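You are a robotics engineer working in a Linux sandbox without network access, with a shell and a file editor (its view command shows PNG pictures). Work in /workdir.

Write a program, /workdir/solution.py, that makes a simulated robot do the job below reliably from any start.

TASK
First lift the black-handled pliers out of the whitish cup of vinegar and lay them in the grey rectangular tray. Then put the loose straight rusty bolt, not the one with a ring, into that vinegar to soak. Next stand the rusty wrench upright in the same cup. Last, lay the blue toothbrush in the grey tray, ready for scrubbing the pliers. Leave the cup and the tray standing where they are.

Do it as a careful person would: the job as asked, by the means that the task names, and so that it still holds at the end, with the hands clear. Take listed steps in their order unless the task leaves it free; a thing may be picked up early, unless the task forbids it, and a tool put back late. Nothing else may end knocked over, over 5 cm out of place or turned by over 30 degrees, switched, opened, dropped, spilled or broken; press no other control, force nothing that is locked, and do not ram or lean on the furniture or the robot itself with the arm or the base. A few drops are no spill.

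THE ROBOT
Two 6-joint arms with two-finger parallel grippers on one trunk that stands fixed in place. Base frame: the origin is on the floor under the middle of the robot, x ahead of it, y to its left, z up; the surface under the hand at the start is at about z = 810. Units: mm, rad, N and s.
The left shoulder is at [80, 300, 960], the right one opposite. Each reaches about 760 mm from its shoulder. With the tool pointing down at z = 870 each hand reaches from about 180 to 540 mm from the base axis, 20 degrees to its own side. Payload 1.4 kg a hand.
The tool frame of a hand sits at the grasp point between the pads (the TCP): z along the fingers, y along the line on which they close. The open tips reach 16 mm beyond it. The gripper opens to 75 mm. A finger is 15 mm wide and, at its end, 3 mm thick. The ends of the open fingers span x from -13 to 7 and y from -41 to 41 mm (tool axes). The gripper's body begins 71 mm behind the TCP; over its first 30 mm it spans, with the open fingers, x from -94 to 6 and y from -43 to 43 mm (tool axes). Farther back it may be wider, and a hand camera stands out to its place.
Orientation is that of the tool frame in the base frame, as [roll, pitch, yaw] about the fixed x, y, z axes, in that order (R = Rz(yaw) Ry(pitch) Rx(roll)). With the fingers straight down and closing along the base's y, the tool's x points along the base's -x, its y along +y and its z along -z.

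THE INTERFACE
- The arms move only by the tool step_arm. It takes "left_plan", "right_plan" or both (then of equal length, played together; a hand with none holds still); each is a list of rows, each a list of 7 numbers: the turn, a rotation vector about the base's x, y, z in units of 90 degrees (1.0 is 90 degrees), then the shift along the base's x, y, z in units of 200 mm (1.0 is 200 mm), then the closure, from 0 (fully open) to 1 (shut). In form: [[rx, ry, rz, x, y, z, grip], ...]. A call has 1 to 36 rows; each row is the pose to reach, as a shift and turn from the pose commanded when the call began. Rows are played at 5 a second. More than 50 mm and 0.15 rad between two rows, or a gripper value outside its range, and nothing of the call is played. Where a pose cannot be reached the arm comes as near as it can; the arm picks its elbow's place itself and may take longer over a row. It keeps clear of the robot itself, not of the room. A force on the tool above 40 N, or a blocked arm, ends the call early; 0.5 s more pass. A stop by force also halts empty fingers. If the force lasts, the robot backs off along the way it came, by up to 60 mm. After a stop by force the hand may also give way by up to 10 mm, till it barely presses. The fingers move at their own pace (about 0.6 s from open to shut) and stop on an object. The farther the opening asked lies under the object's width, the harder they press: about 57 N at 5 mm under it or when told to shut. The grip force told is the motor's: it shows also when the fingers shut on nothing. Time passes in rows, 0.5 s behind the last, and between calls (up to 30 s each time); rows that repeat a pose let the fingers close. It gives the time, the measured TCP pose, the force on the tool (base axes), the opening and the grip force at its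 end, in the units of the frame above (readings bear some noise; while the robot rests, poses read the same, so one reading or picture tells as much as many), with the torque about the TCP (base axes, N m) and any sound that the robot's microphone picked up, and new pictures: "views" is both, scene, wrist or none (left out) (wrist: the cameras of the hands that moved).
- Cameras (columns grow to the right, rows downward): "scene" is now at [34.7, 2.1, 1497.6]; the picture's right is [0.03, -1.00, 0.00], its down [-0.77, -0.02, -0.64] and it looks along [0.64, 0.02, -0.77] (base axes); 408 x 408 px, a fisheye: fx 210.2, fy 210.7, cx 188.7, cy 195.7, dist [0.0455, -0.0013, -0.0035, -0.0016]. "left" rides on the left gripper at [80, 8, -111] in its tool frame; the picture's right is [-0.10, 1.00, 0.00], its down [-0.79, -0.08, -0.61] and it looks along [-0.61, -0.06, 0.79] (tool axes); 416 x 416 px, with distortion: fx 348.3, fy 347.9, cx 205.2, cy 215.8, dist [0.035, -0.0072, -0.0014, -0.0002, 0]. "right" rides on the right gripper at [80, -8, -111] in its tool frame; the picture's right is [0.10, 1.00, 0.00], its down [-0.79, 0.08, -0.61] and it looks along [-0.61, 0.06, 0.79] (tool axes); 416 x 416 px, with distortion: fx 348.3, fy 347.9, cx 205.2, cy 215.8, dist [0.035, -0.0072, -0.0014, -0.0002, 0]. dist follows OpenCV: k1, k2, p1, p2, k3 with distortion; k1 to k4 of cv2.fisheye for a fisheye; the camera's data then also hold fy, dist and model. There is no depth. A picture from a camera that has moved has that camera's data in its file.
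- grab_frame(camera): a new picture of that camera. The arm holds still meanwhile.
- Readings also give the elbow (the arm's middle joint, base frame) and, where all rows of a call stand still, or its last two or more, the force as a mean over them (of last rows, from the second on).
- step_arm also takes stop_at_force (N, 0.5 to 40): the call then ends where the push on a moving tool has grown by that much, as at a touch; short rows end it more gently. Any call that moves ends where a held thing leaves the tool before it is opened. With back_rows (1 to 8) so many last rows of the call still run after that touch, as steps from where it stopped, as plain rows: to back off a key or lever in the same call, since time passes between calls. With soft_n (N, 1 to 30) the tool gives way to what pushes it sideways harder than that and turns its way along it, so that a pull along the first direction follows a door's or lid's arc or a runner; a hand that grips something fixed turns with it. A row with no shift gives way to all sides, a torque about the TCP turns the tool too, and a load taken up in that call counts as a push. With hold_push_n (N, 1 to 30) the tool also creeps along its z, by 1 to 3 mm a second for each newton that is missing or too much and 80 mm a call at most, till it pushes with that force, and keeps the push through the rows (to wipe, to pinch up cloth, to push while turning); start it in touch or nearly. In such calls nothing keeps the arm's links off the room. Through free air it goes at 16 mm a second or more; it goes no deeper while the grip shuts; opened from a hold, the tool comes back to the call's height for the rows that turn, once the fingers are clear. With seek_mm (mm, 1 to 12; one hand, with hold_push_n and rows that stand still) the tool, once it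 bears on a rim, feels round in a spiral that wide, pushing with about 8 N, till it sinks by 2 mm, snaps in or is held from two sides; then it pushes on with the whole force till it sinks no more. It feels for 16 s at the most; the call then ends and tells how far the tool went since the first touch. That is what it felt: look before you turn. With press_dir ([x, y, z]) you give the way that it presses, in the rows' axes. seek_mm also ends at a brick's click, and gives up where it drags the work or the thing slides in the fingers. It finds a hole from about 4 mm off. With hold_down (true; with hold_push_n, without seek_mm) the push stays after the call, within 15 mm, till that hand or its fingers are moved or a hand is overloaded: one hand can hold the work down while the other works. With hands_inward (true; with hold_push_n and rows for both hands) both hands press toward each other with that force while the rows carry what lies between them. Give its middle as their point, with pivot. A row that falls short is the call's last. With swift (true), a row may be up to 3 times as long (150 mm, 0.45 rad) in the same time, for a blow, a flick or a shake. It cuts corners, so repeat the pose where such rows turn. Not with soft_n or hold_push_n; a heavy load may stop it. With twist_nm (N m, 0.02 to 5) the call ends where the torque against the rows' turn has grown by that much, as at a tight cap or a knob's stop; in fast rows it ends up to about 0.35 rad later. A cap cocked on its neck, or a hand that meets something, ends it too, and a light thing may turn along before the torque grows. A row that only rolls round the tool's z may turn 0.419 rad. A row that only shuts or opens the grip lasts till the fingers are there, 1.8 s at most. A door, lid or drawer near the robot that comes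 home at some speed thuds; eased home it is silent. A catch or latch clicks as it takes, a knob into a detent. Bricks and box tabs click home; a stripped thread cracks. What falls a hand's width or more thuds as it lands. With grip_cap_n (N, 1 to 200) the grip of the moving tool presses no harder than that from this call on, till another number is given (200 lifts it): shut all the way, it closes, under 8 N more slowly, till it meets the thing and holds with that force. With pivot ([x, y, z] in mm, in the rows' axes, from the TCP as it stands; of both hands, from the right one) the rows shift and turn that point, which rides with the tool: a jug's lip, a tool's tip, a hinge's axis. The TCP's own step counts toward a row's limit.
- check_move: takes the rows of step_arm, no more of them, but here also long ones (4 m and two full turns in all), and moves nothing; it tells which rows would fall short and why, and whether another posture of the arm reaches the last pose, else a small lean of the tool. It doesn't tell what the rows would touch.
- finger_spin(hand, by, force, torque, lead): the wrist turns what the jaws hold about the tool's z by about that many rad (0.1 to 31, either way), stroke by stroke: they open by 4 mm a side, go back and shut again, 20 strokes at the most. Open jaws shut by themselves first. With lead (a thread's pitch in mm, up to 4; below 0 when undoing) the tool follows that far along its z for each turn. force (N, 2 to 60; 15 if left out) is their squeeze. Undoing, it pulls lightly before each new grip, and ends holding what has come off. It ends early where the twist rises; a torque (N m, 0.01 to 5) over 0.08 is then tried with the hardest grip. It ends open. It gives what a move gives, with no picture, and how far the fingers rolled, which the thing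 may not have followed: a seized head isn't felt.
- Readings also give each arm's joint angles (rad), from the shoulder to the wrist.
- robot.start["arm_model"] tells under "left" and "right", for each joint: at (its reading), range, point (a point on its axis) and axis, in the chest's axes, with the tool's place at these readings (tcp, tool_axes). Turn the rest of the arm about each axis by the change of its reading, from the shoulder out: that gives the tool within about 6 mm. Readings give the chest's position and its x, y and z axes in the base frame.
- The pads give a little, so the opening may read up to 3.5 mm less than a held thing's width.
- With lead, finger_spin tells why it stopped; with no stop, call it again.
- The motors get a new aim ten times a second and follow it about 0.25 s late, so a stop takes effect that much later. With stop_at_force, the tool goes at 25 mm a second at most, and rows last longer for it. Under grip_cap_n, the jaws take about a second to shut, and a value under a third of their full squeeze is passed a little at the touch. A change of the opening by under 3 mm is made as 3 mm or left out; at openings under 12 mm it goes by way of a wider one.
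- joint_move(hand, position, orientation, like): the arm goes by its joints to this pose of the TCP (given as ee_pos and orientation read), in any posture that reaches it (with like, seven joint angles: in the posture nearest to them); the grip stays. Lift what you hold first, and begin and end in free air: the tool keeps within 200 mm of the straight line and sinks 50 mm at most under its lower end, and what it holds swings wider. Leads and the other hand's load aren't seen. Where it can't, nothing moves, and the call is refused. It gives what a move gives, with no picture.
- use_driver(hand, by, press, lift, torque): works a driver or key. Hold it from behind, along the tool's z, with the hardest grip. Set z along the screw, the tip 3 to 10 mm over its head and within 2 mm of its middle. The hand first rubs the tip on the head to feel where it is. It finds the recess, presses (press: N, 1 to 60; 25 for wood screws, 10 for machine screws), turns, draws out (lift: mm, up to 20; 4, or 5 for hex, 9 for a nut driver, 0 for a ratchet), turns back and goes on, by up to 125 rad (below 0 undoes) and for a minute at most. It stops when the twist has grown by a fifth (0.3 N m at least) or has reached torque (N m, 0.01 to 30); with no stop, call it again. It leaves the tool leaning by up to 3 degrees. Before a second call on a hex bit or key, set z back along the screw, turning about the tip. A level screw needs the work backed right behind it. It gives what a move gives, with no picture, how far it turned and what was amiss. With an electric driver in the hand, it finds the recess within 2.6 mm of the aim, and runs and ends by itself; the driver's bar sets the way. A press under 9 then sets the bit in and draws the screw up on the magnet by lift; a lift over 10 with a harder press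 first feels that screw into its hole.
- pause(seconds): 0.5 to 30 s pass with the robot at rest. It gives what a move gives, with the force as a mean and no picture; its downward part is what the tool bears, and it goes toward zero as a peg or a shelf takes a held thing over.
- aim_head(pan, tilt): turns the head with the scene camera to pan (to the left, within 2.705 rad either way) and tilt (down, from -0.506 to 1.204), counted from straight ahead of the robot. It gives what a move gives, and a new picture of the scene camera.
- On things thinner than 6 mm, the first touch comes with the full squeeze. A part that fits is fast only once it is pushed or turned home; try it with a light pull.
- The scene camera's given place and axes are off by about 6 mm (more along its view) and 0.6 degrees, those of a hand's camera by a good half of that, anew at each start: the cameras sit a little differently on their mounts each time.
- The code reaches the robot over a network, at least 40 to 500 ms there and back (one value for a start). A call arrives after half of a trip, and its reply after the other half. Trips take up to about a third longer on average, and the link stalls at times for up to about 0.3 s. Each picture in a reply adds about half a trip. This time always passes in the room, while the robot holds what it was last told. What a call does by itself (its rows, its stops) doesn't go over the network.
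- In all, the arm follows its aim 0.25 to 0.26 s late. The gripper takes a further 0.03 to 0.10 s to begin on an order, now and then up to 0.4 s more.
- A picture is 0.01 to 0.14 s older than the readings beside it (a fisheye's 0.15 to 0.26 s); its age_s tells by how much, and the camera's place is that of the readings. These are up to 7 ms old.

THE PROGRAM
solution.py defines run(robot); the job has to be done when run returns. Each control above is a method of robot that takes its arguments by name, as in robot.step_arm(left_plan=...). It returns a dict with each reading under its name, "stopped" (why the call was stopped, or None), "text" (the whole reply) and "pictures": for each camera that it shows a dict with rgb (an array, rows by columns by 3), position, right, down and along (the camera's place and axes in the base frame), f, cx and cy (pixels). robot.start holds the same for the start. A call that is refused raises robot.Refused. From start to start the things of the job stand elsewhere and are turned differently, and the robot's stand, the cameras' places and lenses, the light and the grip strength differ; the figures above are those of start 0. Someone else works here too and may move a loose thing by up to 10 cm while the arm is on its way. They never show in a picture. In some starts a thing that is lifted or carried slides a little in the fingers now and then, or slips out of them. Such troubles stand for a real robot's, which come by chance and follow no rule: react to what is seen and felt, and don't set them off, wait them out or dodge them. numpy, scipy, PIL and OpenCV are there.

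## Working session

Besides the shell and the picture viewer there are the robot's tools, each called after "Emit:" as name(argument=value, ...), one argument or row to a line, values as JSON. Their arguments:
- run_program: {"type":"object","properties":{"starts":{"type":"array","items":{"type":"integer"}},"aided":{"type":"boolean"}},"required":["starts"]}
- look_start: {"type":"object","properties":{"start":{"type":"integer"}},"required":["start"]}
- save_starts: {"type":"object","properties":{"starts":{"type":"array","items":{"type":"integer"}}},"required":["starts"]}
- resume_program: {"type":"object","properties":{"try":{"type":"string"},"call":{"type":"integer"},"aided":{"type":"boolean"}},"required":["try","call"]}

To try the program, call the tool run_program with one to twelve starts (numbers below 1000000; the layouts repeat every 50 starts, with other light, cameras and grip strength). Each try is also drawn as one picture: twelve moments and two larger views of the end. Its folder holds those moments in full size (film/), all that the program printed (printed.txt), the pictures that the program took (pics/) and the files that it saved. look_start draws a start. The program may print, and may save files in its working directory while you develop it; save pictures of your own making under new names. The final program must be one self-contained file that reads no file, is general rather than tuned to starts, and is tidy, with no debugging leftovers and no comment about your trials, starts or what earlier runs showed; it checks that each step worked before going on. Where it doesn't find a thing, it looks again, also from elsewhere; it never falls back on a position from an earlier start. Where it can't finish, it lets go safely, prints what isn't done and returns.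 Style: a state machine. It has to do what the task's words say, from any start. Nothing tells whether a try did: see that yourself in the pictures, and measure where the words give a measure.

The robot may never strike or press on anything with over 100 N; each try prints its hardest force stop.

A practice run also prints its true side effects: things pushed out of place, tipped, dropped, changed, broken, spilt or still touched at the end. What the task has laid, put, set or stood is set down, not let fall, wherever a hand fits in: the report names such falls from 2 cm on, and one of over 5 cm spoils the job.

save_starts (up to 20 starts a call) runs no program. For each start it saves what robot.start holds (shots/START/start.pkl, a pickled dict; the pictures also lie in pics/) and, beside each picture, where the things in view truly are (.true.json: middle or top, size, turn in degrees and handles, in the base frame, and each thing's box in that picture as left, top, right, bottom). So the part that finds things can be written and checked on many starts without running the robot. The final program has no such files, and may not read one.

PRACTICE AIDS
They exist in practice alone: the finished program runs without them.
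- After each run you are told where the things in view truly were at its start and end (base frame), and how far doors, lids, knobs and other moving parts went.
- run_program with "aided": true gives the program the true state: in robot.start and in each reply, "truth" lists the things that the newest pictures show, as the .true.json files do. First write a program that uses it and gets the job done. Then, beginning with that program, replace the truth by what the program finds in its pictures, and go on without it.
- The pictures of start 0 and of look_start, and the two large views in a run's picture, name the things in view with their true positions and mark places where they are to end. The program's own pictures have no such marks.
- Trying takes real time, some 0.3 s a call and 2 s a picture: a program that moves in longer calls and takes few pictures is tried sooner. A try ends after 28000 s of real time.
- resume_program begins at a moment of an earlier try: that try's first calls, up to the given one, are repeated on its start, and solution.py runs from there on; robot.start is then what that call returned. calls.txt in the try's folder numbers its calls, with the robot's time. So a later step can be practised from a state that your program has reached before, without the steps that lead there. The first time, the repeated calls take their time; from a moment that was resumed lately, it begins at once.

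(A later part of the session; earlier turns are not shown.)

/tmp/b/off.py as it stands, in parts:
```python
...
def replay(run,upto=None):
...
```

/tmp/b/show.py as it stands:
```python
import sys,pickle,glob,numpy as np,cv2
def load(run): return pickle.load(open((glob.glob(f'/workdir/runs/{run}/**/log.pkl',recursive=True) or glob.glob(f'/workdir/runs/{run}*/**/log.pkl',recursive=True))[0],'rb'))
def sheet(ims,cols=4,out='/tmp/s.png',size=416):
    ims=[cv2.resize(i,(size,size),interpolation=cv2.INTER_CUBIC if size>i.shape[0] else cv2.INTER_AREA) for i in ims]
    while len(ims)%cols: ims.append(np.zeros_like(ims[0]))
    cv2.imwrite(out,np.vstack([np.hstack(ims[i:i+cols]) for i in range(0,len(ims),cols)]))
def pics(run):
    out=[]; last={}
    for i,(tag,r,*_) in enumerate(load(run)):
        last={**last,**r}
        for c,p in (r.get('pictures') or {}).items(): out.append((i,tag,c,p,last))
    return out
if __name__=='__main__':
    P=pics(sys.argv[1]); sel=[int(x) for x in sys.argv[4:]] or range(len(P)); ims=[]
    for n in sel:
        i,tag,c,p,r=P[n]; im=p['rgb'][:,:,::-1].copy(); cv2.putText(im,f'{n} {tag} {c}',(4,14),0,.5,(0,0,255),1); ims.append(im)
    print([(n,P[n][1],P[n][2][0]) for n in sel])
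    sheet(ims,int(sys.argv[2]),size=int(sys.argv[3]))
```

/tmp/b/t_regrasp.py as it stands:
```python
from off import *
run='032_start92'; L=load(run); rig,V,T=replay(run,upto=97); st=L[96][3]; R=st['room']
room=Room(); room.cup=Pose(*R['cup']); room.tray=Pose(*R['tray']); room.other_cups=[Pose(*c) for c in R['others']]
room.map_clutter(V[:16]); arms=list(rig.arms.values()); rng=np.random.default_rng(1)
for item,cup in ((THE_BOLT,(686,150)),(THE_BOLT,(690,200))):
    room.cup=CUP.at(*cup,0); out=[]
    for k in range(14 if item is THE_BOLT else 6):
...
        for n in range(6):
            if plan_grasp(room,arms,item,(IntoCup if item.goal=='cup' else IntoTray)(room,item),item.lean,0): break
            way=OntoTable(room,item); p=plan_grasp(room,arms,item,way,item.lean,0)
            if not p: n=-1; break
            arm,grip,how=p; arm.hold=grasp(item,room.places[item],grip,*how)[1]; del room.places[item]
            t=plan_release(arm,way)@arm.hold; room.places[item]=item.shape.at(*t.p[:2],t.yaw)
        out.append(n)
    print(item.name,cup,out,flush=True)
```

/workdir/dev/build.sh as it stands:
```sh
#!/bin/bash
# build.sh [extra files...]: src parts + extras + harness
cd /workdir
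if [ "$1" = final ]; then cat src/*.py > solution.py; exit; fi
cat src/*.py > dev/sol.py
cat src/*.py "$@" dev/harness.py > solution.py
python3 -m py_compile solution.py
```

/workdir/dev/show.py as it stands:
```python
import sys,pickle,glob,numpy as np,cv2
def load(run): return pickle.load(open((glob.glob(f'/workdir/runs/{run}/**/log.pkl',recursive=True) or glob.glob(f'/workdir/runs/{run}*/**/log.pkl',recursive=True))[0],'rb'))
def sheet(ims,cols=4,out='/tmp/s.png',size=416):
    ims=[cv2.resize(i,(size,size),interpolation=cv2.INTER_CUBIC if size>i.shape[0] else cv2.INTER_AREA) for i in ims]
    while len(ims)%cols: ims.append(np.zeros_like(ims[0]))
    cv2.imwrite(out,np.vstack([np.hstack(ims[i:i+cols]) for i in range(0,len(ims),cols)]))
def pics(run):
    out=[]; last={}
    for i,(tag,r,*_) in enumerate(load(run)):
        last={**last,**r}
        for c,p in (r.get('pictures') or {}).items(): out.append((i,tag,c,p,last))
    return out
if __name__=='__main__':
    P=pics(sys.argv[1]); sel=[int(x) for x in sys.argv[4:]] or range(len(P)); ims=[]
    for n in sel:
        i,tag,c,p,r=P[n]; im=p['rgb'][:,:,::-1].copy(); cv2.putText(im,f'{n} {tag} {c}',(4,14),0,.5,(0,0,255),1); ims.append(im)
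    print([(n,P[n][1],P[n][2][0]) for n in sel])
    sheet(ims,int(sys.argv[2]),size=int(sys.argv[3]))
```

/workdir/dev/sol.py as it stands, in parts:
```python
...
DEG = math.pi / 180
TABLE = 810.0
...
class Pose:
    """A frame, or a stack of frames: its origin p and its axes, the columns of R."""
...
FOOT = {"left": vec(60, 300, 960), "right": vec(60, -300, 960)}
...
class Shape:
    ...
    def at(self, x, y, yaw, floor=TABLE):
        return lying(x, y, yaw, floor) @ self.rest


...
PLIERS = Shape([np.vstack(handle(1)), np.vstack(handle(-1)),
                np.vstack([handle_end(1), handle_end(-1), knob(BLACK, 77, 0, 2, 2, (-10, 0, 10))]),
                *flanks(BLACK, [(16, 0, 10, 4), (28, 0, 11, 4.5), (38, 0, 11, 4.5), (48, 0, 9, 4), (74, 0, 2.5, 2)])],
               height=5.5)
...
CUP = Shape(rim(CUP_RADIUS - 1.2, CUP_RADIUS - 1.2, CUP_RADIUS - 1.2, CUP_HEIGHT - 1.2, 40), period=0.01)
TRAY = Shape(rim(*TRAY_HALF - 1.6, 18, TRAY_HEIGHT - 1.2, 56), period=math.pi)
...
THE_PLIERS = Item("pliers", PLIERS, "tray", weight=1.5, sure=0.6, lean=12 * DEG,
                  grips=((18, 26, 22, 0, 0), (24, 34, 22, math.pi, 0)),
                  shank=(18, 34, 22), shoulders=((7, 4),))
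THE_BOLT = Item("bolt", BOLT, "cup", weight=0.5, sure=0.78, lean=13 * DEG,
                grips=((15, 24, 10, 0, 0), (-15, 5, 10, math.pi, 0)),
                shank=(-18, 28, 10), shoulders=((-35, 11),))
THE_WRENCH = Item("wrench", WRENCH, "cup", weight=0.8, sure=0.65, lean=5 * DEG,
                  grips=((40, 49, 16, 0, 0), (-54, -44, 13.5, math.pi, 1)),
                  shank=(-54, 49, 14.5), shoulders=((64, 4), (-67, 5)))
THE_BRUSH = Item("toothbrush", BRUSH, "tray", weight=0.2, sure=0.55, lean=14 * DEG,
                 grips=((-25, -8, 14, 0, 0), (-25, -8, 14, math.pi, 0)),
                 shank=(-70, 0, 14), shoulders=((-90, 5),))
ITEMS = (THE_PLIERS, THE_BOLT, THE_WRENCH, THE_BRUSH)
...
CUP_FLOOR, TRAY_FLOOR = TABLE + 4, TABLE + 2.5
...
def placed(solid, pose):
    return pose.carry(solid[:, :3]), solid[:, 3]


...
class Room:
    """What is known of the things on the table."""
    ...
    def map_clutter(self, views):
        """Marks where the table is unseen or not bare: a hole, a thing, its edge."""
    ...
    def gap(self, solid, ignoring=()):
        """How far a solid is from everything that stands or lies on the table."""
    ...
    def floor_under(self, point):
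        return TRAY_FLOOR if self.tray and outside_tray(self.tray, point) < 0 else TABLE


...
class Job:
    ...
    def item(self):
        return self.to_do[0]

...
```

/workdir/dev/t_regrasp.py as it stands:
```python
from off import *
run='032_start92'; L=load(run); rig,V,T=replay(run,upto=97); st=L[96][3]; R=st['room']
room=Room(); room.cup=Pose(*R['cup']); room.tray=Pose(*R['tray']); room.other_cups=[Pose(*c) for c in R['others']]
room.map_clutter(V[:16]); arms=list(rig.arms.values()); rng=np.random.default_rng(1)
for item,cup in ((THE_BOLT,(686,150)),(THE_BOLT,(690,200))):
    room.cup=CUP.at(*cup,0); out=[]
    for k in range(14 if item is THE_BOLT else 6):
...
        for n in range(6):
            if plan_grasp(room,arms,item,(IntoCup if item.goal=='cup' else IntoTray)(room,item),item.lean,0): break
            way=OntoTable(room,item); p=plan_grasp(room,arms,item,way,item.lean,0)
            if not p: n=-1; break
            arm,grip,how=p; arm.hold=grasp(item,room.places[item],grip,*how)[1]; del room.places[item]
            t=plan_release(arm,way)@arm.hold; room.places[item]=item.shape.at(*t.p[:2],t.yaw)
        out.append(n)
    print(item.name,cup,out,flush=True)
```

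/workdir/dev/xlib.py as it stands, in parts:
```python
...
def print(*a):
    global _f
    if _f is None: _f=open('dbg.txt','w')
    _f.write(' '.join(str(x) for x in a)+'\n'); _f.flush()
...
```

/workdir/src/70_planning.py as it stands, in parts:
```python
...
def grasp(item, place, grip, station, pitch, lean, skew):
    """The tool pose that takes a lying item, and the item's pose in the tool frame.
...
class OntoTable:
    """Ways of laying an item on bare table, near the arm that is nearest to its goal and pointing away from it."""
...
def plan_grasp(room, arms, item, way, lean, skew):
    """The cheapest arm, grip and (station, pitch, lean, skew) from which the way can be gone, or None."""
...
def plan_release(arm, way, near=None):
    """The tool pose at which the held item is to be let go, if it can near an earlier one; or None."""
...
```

```bash
cd /workdir/dev; grep -n "away" ../src/70_planning.py; python3 - <<'E'
s=open('t_regrasp.py').read()
s=s.replace("((THE_BOLT,(686,150)),(THE_BOLT,(660,20)),(THE_WRENCH,(686,150)),(THE_BRUSH,(686,150)))","((THE_BOLT,(686,150)),(THE_BOLT,(690,200)))")
s=s.replace("room.places={item:item.shape.at(rng.uniform(340,500),rng.uniform(-300,250) if item is not THE_BRUSH else rng.uniform(150,350),rng.uniform(-3.14,3.14))}","room.places={item:item.shape.at(464+rng.uniform(-10,10),68+rng.uniform(-10,10),(-171+rng.uniform(-12,12))*DEG),THE_WRENCH:Pose(*R['places']['wrench']),THE_BRUSH:Pose(*R['places']['toothbrush'])}")
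s=s.replace("range(10 if","range(14 if")
open('t_regrasp.py','w').write(s)
E
cp t_regrasp.py /tmp/b/; grep -c "1 - away" /tmp/b/sol.py sol.py; (cd /tmp/b; OMP_NUM_THREADS=1 python3 t_regrasp.py > /tmp/o1) & OMP_NUM_THREADS=1 python3 t_regrasp.py > /tmp/o2; wait; echo before; cat /tmp/o1; echo after; cat /tmp/o2; grep -n "sys.path" /tmp/b/*.py
```

```text
73:    """The end of a straight move that takes the hand and its load away from all it is near."""
257:    """Ways of laying an item on bare table, near the arm that is nearest to its goal and pointing away from it."""
280:        away = (heading(yaw) * unit((vec(x, y, 0) - self.next_foot) * [1, 1, 0])).sum(-1)
281:        return (reach_cost(arm, tool, self.entry(tool, hold)) + self.spot_cost(tool @ hold) + 3 * (1 - away)
/tmp/b/sol.py:0
sol.py:1
before
bolt (686, 150) [2, 3, 4, 5, 5, 2, 5, 1, 5, 5, 4, 4, 5, 5]
bolt (690, 200) [4, 5, 2, 5, 2, 5, 2, 5, 5, 2, 5, 1, 5, 1]
after
bolt (686, 150) [1, 1, 1, 1, 1, 1, 1, 1, 1, 1, 1, 1, 1, 1]
bolt (690, 200) [1, 1, 1, 1, 1, 1, 1, 1, 1, 1, 1, 1, 1, 1]
/tmp/b/off.py:2:import sys,os,time,pickle,glob; sys.path.insert(0,'/tmp/b')
```

```bash
cd /workdir/dev; cat > t_regrasp2.py <<'E'
from off import *
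import re,collections
run='032_start92'; rig,V,T=replay(run,upto=97); arms=list(rig.arms.values()); rng=np.random.default_rng(int(sys.argv[1]))
LAY=[((630,24),(673,-275,-86)),((462,60),(540,-182,-90)),((643,60),(670,-251,87)),((611,160),(674,-170,-80)),((580,70),(615,-144,-118)),((580,211),(619,6,-116)),((672,110),(693,-213,133)),((689,160),(686,-199,-86)),((522,60),(541,-168,42)),((599,60),(685,-152,92)),((644,160),(721,-43,86)),((665,110),(642,-77,173)),((484,110),(505,-205,-97))]
room=Room(); room.map_clutter(V[:16]); t0=time.time(); N=collections.Counter()
while time.time()-t0<540:
    cup,tray=LAY[rng.integers(len(LAY))]; room.cup=CUP.at(*cup,0); room.tray=TRAY.at(tray[0],tray[1],tray[2]*DEG); item=ITEMS[rng.integers(4)]
    room.places={}
    if item is THE_BRUSH:
        y=room.tray.R[:,1]*np.sign(room.tray.R[:,1]@(room.tray.p-FOOT['right']))*rng.uniform(0,28); room.places[THE_PLIERS]=PLIERS.at(*(room.tray.p+y)[:2],room.tray.yaw+math.pi*rng.integers(2),TRAY_FLOOR)
    p=item.shape.at(rng.uniform(320,600),rng.uniform(-450,400),rng.uniform(-3.14,3.14))
    if room.gap(placed(item.shape.solid,p))<25 or room.floor_under(p.p)>TABLE: continue
    room.places[item]=p
    for n in range(5):
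        if plan_grasp(room,arms,item,(IntoCup if item.goal=='cup' else IntoTray)(room,item),item.lean,0): break
        way=OntoTable(room,item); q=plan_grasp(room,arms,item,way,item.lean,0) or plan_grasp(room,arms,item,way,item.lean,55*DEG) or plan_grasp(room,arms,item,way,2.5*item.lean,55*DEG)
        if not q: n=-1; break
        arm,grip,how=q; arm.hold=grasp(item,room.places[item],grip,*how)[1]; del room.places[item]
        t=plan_release(arm,way)@arm.hold; room.places[item]=item.shape.at(*t.p[:2],t.yaw)
    N[item.name,n]+=1
    if n<0 or n>2: print(item.name,n,'cup',cup,'tray',tray,'at',p.p[:2],round(p.yaw/DEG),'last',room.places[item].p[:2],round(room.places[item].yaw/DEG),flush=True)
print(sorted(N.items()))
E
OMP_NUM_THREADS=1 python3 t_regrasp2.py 1 > /tmp/o1 & OMP_NUM_THREADS=1 python3 t_regrasp2.py 2 > /tmp/o2; wait; cat /tmp/o1 /tmp/o2 | cut -c1-400 | head -50
```

```text
[(('bolt', 0), 129), (('bolt', 1), 42), (('pliers', 0), 128), (('pliers', 1), 19), (('toothbrush', 0), 140), (('toothbrush', 1), 21), (('wrench', 0), 167), (('wrench', 1), 15)]
[(('bolt', 0), 112), (('bolt', 1), 43), (('pliers', 0), 134), (('pliers', 1), 20), (('toothbrush', 0), 122), (('toothbrush', 1), 26), (('wrench', 0), 126), (('wrench', 1), 24)]
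```

```bash
cd /workdir; dev/build.sh final; python3 -m py_compile solution.py && wc -l solution.py; grep -c "truth\|open(\|pickle\|dbg" solution.py; awk 'length>120' solution.py | wc -l; cp solution.py dev/final_v2.py; md5sum solution.py
```

```text
1951 solution.py
0
0
9e40489e6e17e1862a11f45a83879efd  solution.py
```

Emit:
run_program(
  starts=[45,46,47,48,49],
  aided=false,
)

```text
start 45: the program ran to its end; ended at 472 s after 156 calls; force stops 0; side effects: none; picture: runs/033_start45/film.png
truly, at the start (base frame, mm): long-nose pliers middle [503.0, 154.0, 889.0], turned -155.0 degrees; soaking tray middle [519.0, -107.0, 832.0], turned -75.0 degrees; coach bolt middle [326.0, 81.0, 822.0], turned 51.0 degrees; fish print cup middle [492.0, 160.0, 877.0], turned -90.0 degrees; old wrench middle [333.0, 345.0, 814.0], turned 47.0 degrees; soak cup top [492.0, 160.0, 814.0], turned -90.0 degrees; blue toothbrush middle [344.0, -209.0, 818.0], turned -86.0 degrees; pliers handle middle [494.0, 178.0, 893.0], turned to -0.0 degrees (shut 0.0, open 42.0); green toothbrush middle [590.0, -500.0, 818.0], turned -70.0 degrees; hinge middle [545.0, 576.0, 813.0], turned -15.0 degrees; rinse cup middle [722.0, -150.0, 877.0], turned -60.0 degrees
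truly, at the end (base frame, mm): long-nose pliers middle [541.0, -84.0, 819.0], turned -72.0 degrees; soaking tray middle [513.0, -110.0, 832.0], turned -77.0 degrees; fish print cup middle [494.0, 159.0, 877.0], turned -91.0 degrees; old wrench middle [509.0, 150.0, 895.0], turned -78.0 degrees; blue toothbrush middle [503.0, -123.0, 822.0], turned 115.0 degrees; eye bolt middle [532.0, 450.0, 814.0], turned -60.0 degrees; hinge middle [545.0, 576.0, 813.0], turned -15.0 degrees; green toothbrush middle [590.0, -500.0, 818.0], turned -70.0 degrees
truly, parts that move: pliers handle turns from 0 (shut) to 42 (open) degrees: -0 at the start, -0 to -0 on the way, 0 at the end; dial turns from 0 (shut) to 355 (open) degrees: 0 at the start, 0 to 0 on the way, 0 at the end
Done: the pliers into the tray.
Done: the bolt into the cup.
Done: the wrench into the cup.
Done: the toothbrush into the tray.

start 46: the program ran to its end; ended at 504 s after 185 calls; force stops 0; side effects: none; picture: runs/033_start46/film.png
truly, at the start (base frame, mm): long-nose pliers middle [591.0, 204.0, 889.0], turned -155.0 degrees; soaking tray middle [613.0, -84.0, 832.0], turned -65.0 degrees; coach bolt middle [424.0, -9.0, 822.0], turned -108.0 degrees; fish print cup middle [580.0, 210.0, 877.0], turned -90.0 degrees; old wrench middle [342.0, 369.0, 813.0], turned 1.0 degrees; soak cup top [580.0, 210.0, 814.0], turned -90.0 degrees; blue toothbrush middle [360.0, -71.0, 818.0], turned 79.0 degrees; pliers handle middle [582.0, 228.0, 893.0], turned to -0.0 degrees (shut 0.0, open 42.0); green toothbrush middle [590.0, -500.0, 818.0], turned -70.0 degrees
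truly, at the end (base frame, mm): long-nose pliers middle [616.0, -72.0, 819.0], turned 118.0 degrees; soaking tray middle [613.0, -84.0, 832.0], turned -65.0 degrees; fish print cup middle [580.0, 210.0, 877.0], turned -90.0 degrees; old wrench middle [614.0, 214.0, 899.0], turned -3.0 degrees; blue toothbrush middle [598.0, -86.0, 822.0], turned -76.0 degrees; green toothbrush middle [590.0, -500.0, 818.0], turned -70.0 degrees
truly, parts that move: pliers handle turns from 0 (shut) to 42 (open) degrees: -0 at the start, -0 to -0 on the way, -0 at the end
Done: the pliers into the tray.
Done: the bolt into the cup.
Trouble in CARRY: the left arm stopped in row 5 (left hand): the held thing left the tool; the commanded pose is now the measured one.
Done: the wrench into the cup.
Done: the toothbrush into the tray.

start 47: the program ran to its end; ended at 436 s after 164 calls; force stops 0; side effects: none; picture: runs/033_start47/film.png
truly, at the start (base frame, mm): long-nose pliers middle [591.0, 190.0, 889.0], turned -155.0 degrees; soaking tray middle [606.0, -98.0, 832.0], turned -109.0 degrees; coach bolt middle [340.0, -33.0, 822.0], turned -120.0 degrees; fish print cup middle [580.0, 196.0, 877.0], turned -90.0 degrees; old wrench middle [382.0, 393.0, 814.0], turned 34.0 degrees; blue toothbrush middle [433.0, -48.0, 818.0], turned 69.0 degrees; pliers handle middle [582.0, 214.0, 893.0], turned to -0.0 degrees (shut 0.0, open 42.0); green toothbrush middle [590.0, -500.0, 818.0], turned -70.0 degrees
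truly, at the end (base frame, mm): long-nose pliers middle [628.0, -125.0, 819.0], turned -106.0 degrees; soaking tray middle [601.0, -95.0, 832.0], turned -110.0 degrees; fish print cup middle [581.0, 194.0, 877.0], turned -90.0 degrees; old wrench middle [589.0, 162.0, 899.0], turned -82.0 degrees; blue toothbrush middle [583.0, -98.0, 822.0], turned 79.0 degrees; green toothbrush middle [590.0, -500.0, 818.0], turned -70.0 degrees; hinge middle [633.0, 612.0, 813.0], turned -15.0 degrees
truly, parts that move: pliers handle turns from 0 (shut) to 42 (open) degrees: -0 at the start, -0 to -0 on the way, -0 at the end
Done: the pliers into the tray.
Done: the bolt into the cup.
Done: the wrench into the cup.
Done: the toothbrush into the tray.

start 48: the program ran to its end; ended at 445 s after 162 calls; force stops 0; side effects: none; picture: runs/033_start48/film.png
truly, at the start (base frame, mm): long-nose pliers middle [555.0, 104.0, 889.0], turned -155.0 degrees; soaking tray middle [556.0, -189.0, 832.0], turned 176.0 degrees; coach bolt middle [376.0, 21.0, 822.0], turned -23.0 degrees; fish print cup middle [544.0, 110.0, 877.0], turned -90.0 degrees; old wrench middle [464.0, 268.0, 814.0], turned -58.0 degrees; blue toothbrush middle [318.0, -160.0, 818.0], turned -99.0 degrees; eye bolt middle [584.0, 400.0, 814.0], turned -60.0 degrees; pliers handle middle [546.0, 128.0, 893.0], turned to -0.0 degrees (shut 0.0, open 42.0); green toothbrush middle [590.0, -550.0, 818.0], turned -70.0 degrees; hinge middle [597.0, 526.0, 813.0], turned -15.0 degrees; rinse cup middle [774.0, -200.0, 877.0], turned -60.0 degrees; plain cup middle [764.0, 450.0, 877.0], turned -90.0 degrees
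truly, at the end (base frame, mm): long-nose pliers middle [539.0, -159.0, 819.0], turned 5.0 degrees; soaking tray middle [556.0, -189.0, 832.0], turned 176.0 degrees; fish print cup middle [544.0, 111.0, 877.0], turned -90.0 degrees; old wrench middle [524.0, 136.0, 899.0], turned -65.0 degrees; blue toothbrush middle [546.0, -214.0, 822.0], turned -172.0 degrees; green toothbrush middle [590.0, -550.0, 818.0], turned -70.0 degrees; hinge middle [597.0, 526.0, 813.0], turned -15.0 degrees; eye bolt middle [584.0, 400.0, 814.0], turned -60.0 degrees
truly, parts that move: pliers handle turns from 0 (shut) to 42 (open) degrees: -0 at the start, -0 to -0 on the way, -0 at the end; dial turns from 0 (shut) to 355 (open) degrees: 0 at the start, 0 to 0 on the way, 0 at the end
Done: the pliers into the tray.
Done: the bolt into the cup.
Done: the wrench into the cup.
Done: the toothbrush into the tray.

start 49: the program ran to its end; ended at 455 s after 170 calls; force stops 0; side effects: none; picture: runs/033_start49/film.png
truly, at the start (base frame, mm): long-nose pliers middle [591.0, 165.0, 889.0], turned -155.0 degrees; soaking tray middle [600.0, -7.0, 832.0], turned 174.0 degrees; coach bolt middle [310.0, 62.0, 822.0], turned 143.0 degrees; fish print cup middle [580.0, 171.0, 877.0], turned -90.0 degrees; old wrench middle [537.0, 266.0, 814.0], turned 178.0 degrees; blue toothbrush middle [539.0, -322.0, 818.0], turned -62.0 degrees; pliers handle middle [582.0, 189.0, 893.0], turned to -0.0 degrees (shut 0.0, open 42.0); green toothbrush middle [590.0, -550.0, 818.0], turned -70.0 degrees; dry leaf scrap middle [727.0, 225.0, 811.0], turned -90.0 degrees; rinse cup middle [810.0, -139.0, 877.0], turned -60.0 degrees
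truly, at the end (base frame, mm): long-nose pliers middle [590.0, 0.0, 819.0], turned 175.0 degrees; soaking tray middle [603.0, -6.0, 832.0], turned 174.0 degrees; fish print cup middle [581.0, 172.0, 877.0], turned -90.0 degrees; old wrench middle [597.0, 194.0, 899.0], turned -152.0 degrees; blue toothbrush middle [587.0, -1.0, 832.0], turned 9.0 degrees; green toothbrush middle [590.0, -550.0, 818.0], turned -70.0 degrees; eye bolt middle [620.0, 461.0, 814.0], turned -60.0 degrees; hinge middle [633.0, 587.0, 813.0], turned -15.0 degrees
truly, parts that move: pliers handle turns from 0 (shut) to 42 (open) degrees: -0 at the start, -0 to -0 on the way, -0 at the end
Done: the pliers into the tray.
Done: the bolt into the cup.
Done: the wrench into the cup.
Done: the toothbrush into the tray.
```

Emit:
run_program(
  starts=[541,742,1337,2009,3026],
  aided=false,
)

```text
start 541: the program ran to its end; ended at 487 s after 185 calls; force stops 0; side effects: none; picture: runs/034_start541/film.png
truly, at the start (base frame, mm): long-nose pliers middle [683.0, 104.0, 889.0], turned -155.0 degrees; soaking tray middle [693.0, -213.0, 832.0], turned 133.0 degrees; coach bolt middle [453.0, -28.0, 822.0], turned -20.0 degrees; fish print cup middle [672.0, 110.0, 877.0], turned -90.0 degrees; old wrench middle [406.0, 186.0, 814.0], turned 9.0 degrees; soak cup top [672.0, 110.0, 814.0], turned -90.0 degrees; blue toothbrush middle [452.0, -284.0, 818.0], turned -51.0 degrees; green toothbrush middle [590.0, -550.0, 818.0], turned -70.0 degrees; pliers handle middle [674.0, 128.0, 893.0], turned to -0.0 degrees (shut 0.0, open 42.0); steel scourer middle [720.0, -550.0, 827.0], turned -90.0 degrees
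truly, at the end (base frame, mm): long-nose pliers middle [707.0, -181.0, 819.0], turned -39.0 degrees; soaking tray middle [693.0, -213.0, 832.0], turned 133.0 degrees; fish print cup middle [672.0, 111.0, 877.0], turned -90.0 degrees; old wrench middle [646.0, 132.0, 899.0], turned 152.0 degrees; soak cup top [672.0, 111.0, 814.0], turned -90.0 degrees; blue toothbrush middle [704.0, -197.0, 831.0], turned -51.0 degrees; green toothbrush middle [590.0, -550.0, 818.0], turned -70.0 degrees
truly, parts that move: pliers handle turns from 0 (shut) to 42 (open) degrees: -0 at the start, -0 to -0 on the way, 0 at the end
Done: the pliers into the tray.
Done: the bolt into the cup.
Trouble in PICK: the left arm stopped in row 6 (left hand): the held thing left the tool; the commanded pose is now the measured one.
Done: the wrench into the cup.
Done: the toothbrush into the tray.

start 742: the program ran to its end; ended at 582 s after 196 calls; force stops 0; side effects: none; picture: runs/034_start742/film.png
truly, at the start (base frame, mm): long-nose pliers middle [700.0, 154.0, 889.0], turned -155.0 degrees; soaking tray middle [686.0, -199.0, 832.0], turned -86.0 degrees; coach bolt middle [471.0, 76.0, 822.0], turned -170.0 degrees; fish print cup middle [689.0, 160.0, 877.0], turned -90.0 degrees; old wrench middle [484.0, 203.0, 814.0], turned 68.0 degrees; blue toothbrush middle [514.0, -110.0, 818.0], turned 114.0 degrees
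truly, at the end (base frame, mm): long-nose pliers middle [723.0, -217.0, 819.0], turned -84.0 degrees; soaking tray middle [687.0, -199.0, 832.0], turned -86.0 degrees; fish print cup middle [688.0, 159.0, 877.0], turned -90.0 degrees; old wrench middle [690.0, 142.0, 893.0], turned 128.0 degrees; blue toothbrush middle [677.0, -205.0, 822.0], turned 107.0 degrees; green toothbrush middle [640.0, -500.0, 818.0], turned -70.0 degrees
truly, parts that move: pliers handle turns from 0 (shut) to 42 (open) degrees: -0 at the start, -0 to -0 on the way, -0 at the end
Done: the pliers into the tray.
Trouble in PICK: the fingers closed to 0 mm on the bolt.
Done: the bolt into the cup.
Done: the wrench into the cup.
Done: the toothbrush into the tray.

start 1337: the program ran to its end; ended at 534 s after 192 calls; force stops 0; side effects: none; picture: runs/034_start1337/film.png
truly, at the start (base frame, mm): long-nose pliers middle [654.0, 54.0, 889.0], turned -155.0 degrees; soaking tray middle [670.0, -251.0, 832.0], turned 87.0 degrees; coach bolt middle [615.0, -67.0, 822.0], turned 33.0 degrees; fish print cup middle [643.0, 60.0, 877.0], turned -90.0 degrees; old wrench middle [331.0, 138.0, 814.0], turned 136.0 degrees; soak cup top [643.0, 60.0, 814.0], turned -90.0 degrees; blue toothbrush middle [383.0, -392.0, 818.0], turned -18.0 degrees; eye bolt middle [683.0, 350.0, 814.0], turned -60.0 degrees; pliers handle middle [645.0, 78.0, 893.0], turned to -0.0 degrees (shut 0.0, open 42.0)
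truly, at the end (base frame, mm): long-nose pliers middle [694.0, -275.0, 819.0], turned -101.0 degrees; soaking tray middle [669.0, -251.0, 832.0], turned 87.0 degrees; fish print cup middle [644.0, 60.0, 877.0], turned -90.0 degrees; old wrench middle [625.0, 34.0, 898.0], turned 18.0 degrees; soak cup top [644.0, 60.0, 814.0], turned -90.0 degrees; blue toothbrush middle [654.0, -259.0, 822.0], turned 91.0 degrees; green toothbrush middle [590.0, -600.0, 818.0], turned -70.0 degrees
truly, parts that move: pliers handle turns from 0 (shut) to 42 (open) degrees: -0 at the start, -0 to -0 on the way, 0 at the end
Done: the pliers into the tray.
Done: the bolt into the cup.
Done: the wrench into the cup.
Trouble in PICK: the right arm stopped in row 5 (right hand): the held thing left the tool; the commanded pose is now the measured one.
Done: the toothbrush into the tray.

start 2009: the program ran to its end; ended at 1162 s after 456 calls; force stops 0; side effects: soak tray was pushed out of place; picture: runs/034_start2009/film.png
truly, at the start (base frame, mm): long-nose pliers middle [641.0, 201.0, 889.0], turned -155.0 degrees; soaking tray middle [660.0, 76.0, 832.0], turned 1.0 degrees; coach bolt middle [615.0, -43.0, 822.0], turned 27.0 degrees; fish print cup middle [630.0, 207.0, 877.0], turned -90.0 degrees; old wrench middle [391.0, 234.0, 814.0], turned 178.0 degrees; soak cup top [630.0, 207.0, 814.0], turned -90.0 degrees; blue toothbrush middle [548.0, -186.0, 818.0], turned -82.0 degrees; pliers handle middle [632.0, 225.0, 893.0], turned to -0.0 degrees (shut 0.0, open 42.0)
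truly, at the end (base frame, mm): long-nose pliers middle [514.0, 390.0, 819.0], turned 164.0 degrees; soaking tray middle [555.0, 408.0, 832.0], turned 3.0 degrees; coach bolt middle [453.0, 329.0, 818.0], turned 1.0 degrees; fish print cup middle [635.0, 216.0, 877.0], turned -92.0 degrees; old wrench middle [391.0, 234.0, 814.0], turned 178.0 degrees; blue toothbrush middle [548.0, -186.0, 818.0], turned -82.0 degrees; pliers handle middle [526.0, 414.0, 819.0], turned to 0.0 degrees (shut 0.0, open 42.0); green toothbrush middle [640.0, -500.0, 818.0], turned -70.0 degrees
truly, parts that move: pliers handle turns from 0 (shut) to 42 (open) degrees: -0 at the start, -0 to 1.2 on the way, 0 at the end
Done: the pliers into the tray.
Trouble in CARRY: the right arm stopped in row 7 (right hand): the held thing left the tool; the commanded pose is now the measured one.
Trouble in SURVEY: the bolt was not found.
Trouble in LOWER: the bolt does not go down.
Trouble in LOWER: the bolt does not go down.
Trouble in LOWER: the bolt does not go down.
Trouble in LOWER: the bolt does not go down.
Trouble in LOWER: the bolt does not go down.
Trouble in LOWER: the bolt does not go down.
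Trouble in LOWER: the bolt does not go down.
Trouble in LOWER: the bolt does not go down.
Trouble in LOWER: the bolt does not go down.
Not done: the bolt into the cup.
Not done: the wrench into the cup.
Not done: the toothbrush into the tray.

start 3026: the program ran to its end; ended at 502 s after 154 calls; force stops 0; side effects: none; picture: runs/034_start3026/film.png
truly, at the start (base frame, mm): long-nose pliers middle [591.0, 59.0, 889.0], turned -155.0 degrees; soaking tray middle [563.0, -214.0, 832.0], turned 82.0 degrees; coach bolt middle [448.0, -23.0, 822.0], turned 59.0 degrees; fish print cup middle [580.0, 65.0, 877.0], turned -90.0 degrees; old wrench middle [529.0, 224.0, 814.0], turned -91.0 degrees; soak cup top [580.0, 65.0, 814.0], turned -90.0 degrees; blue toothbrush middle [369.0, -314.0, 818.0], turned -160.0 degrees; eye bolt middle [620.0, 355.0, 814.0], turned -60.0 degrees; pliers handle middle [582.0, 83.0, 893.0], turned to -0.0 degrees (shut 0.0, open 42.0); green toothbrush middle [590.0, -550.0, 818.0], turned -70.0 degrees; dry leaf scrap middle [727.0, 225.0, 811.0], turned -90.0 degrees; rinse cup middle [810.0, -245.0, 877.0], turned -60.0 degrees; plain cup middle [800.0, 405.0, 877.0], turned -90.0 degrees
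truly, at the end (base frame, mm): long-nose pliers middle [596.0, -241.0, 819.0], turned -92.0 degrees; soaking tray middle [561.0, -214.0, 832.0], turned 82.0 degrees; fish print cup middle [581.0, 66.0, 877.0], turned -90.0 degrees; old wrench middle [614.0, 57.0, 899.0], turned -176.0 degrees; blue toothbrush middle [538.0, -219.0, 822.0], turned 96.0 degrees; green toothbrush middle [590.0, -550.0, 818.0], turned -70.0 degrees
truly, parts that move: pliers handle turns from 0 (shut) to 42 (open) degrees: -0 at the start, -0 to -0 on the way, -0 at the end; dial turns from 0 (shut) to 355 (open) degrees: 0 at the start, 0 to 0 on the way, 0 at the end
Done: the pliers into the tray.
Done: the bolt into the cup.
Done: the wrench into the cup.
Done: the toothbrush into the tray.
```

```bash
cd /workdir; python3 dev/verify.py 033_start45:494,159,513,-110 033_start46:580,210,613,-84 033_start47:581,194,601,-95 033_start48:544,111,556,-189 033_start49:581,172,603,-6
```

```text
(no output)
```

View /tmp/s.png

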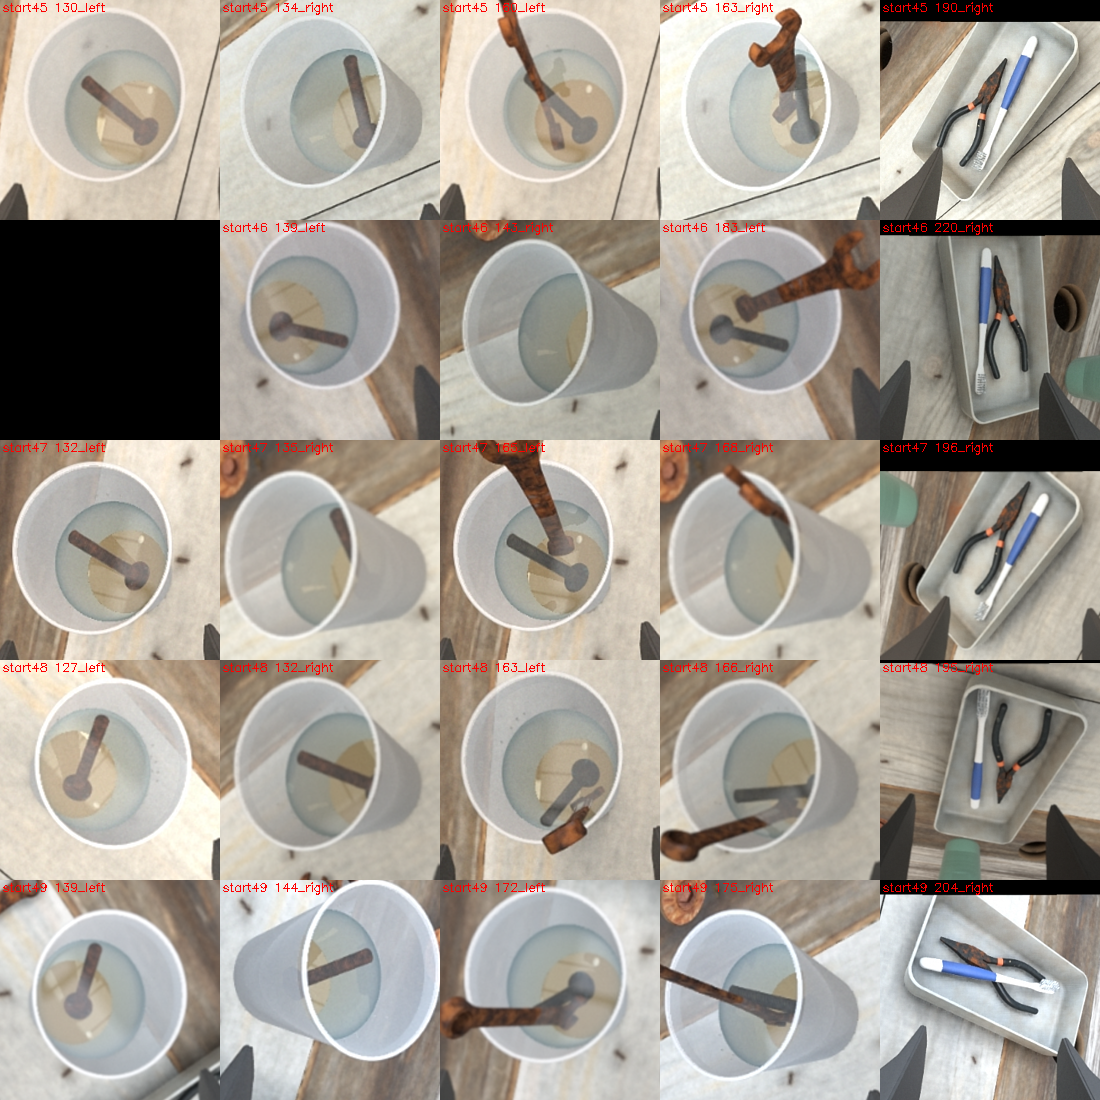

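View /workdir/runs/034_start2009/film.png

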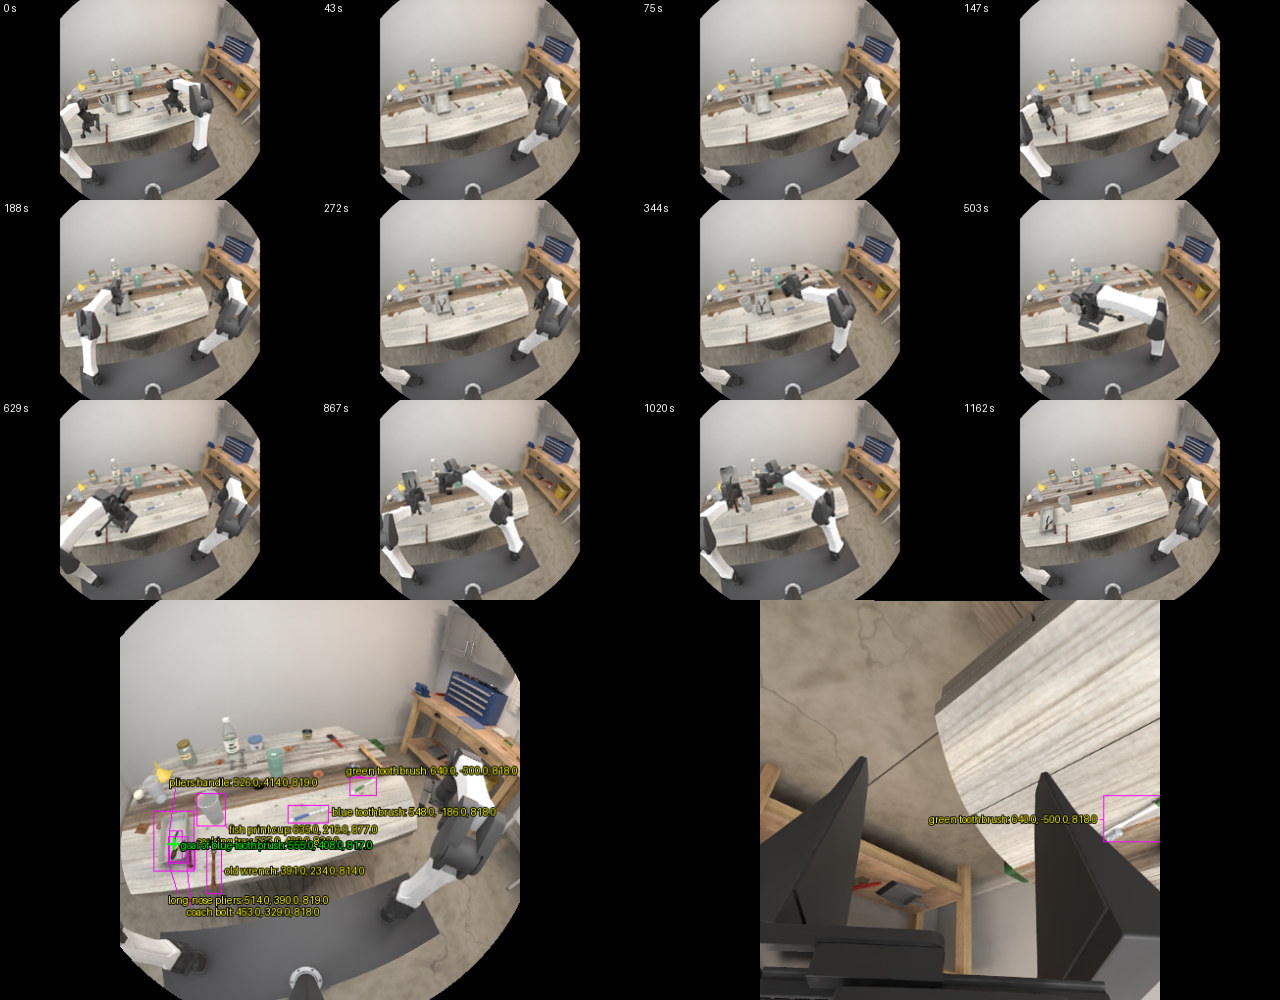

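```bash
cd /workdir/runs/034_start2009; ls pics | grep png | sed 's/.png//' | tr '\n' ' '; grep grab_frame calls.txt | awk '{printf "%s:%s ",$1,$2}'
```

```text
000_left 000_right 000_scene 008_left 010_left 013_left 015_left 018_left 020_left 023_left 025_left 029_right 031_right 034_right 036_right 039_right 041_right 044_right 046_right 053_right 054_left 073_left 076_left 091_right 097_right 111_left 115_right 129_left 131_left 136_right 139_left 141_left 144_left 146_left 148_left 150_left 152_left 155_left 158_right 160_right 162_right 164_right 167_right 169_right 171_right 173_right 177_left 180_right 184_left 187_right 191_left 193_left 196_right 199_left 202_left 204_left 206_left 208_left 210_left 212_left 214_left 218_right 220_right 222_right 224_right 226_right 228_right 230_right 233_right 237_right 252_left 261_left 263_left 268_right 271_left 273_left 275_left 277_left 279_left 281_left 283_left 286_left 289_right 291_right 293_right 295_right 297_right 299_right 301_right 303_right 307_left 319_right 330_right 340_left 342_left 358_right 369_right 379_right 383_right 394_right 405_left 407_left 423_right 434_right 444_right 455_right 465_left 467_left 484_right 488_right 497_right 6:13.8 8:16.2 10:19.1 12:23.3 14:26.0 16:30.5 18:34.4 20:38.9 23:45.7 25:48.0 27:50.9 29:55.0 31:57.7 33:62.2 35:66.2 37:70.7 41:114.0 42:114.5 56:161.1 58:167.4 71:195.6 76:201.3 88:230.2 91:245.4 103:276.7 105:281.9 109:293.0 112:300.2 114:302.5 116:304.8 118:309.1 120:311.7 122:316.2 124:320.2 126:324.9 129:332.0 131:334.3 133:337.4 135:341.1 137:344.1 139:349.0 141:352.9 143:357.4 146:380.6 149:390.7 152:400.7 155:412.8 158:424.9 160:430.2 163:438.9 166:445.9 168:448.5 170:451.7 172:456.0 174:458.5 176:463.3 178:467.2 180:471.5 183:478.3 185:480.6 187:483.5 189:487.6 191:490.3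 193:495.0 195:498.7 197:503.6 200:530.2 214:562.6 223:581.6 225:584.9 229:596.9 232:605.0 234:607.3 236:610.0 238:614.5 240:617.2 242:621.5 244:625.2 246:629.5 249:636.5 251:638.8 253:642.8 255:646.7 257:649.4 259:653.7 261:657.8 263:662.5 266:686.5 277:717.2 287:747.7 297:769.3 299:773.0 314:807.7 324:834.0 334:858.6 338:863.0 348:893.9 358:918.1 360:924.6 376:960.8 386:987.0 396:1013.5 406:1044.0 416:1065.8 418:1069.4 434:1105.1 438:1109.4 446:1132.4 
```

```bash
cd /workdir/runs/034_start2009/pics; python3 - <<'E'
import cv2,numpy as np
N='115_right 129_left 131_left 177_left 237_right 252_left 261_left 263_left 268_right 307_left 319_right 330_right'.split(); ims=[]
for n in N:
    im=cv2.resize(cv2.imread(n+'.png'),(312,312),interpolation=cv2.INTER_AREA); cv2.putText(im,n,(3,12),0,.45,(0,0,255),1); ims.append(im)
cv2.imwrite('/tmp/s.png',np.vstack([np.hstack(ims[i:i+4]) for i in (0,4,8)]))
E
```

```text
(no output)
```

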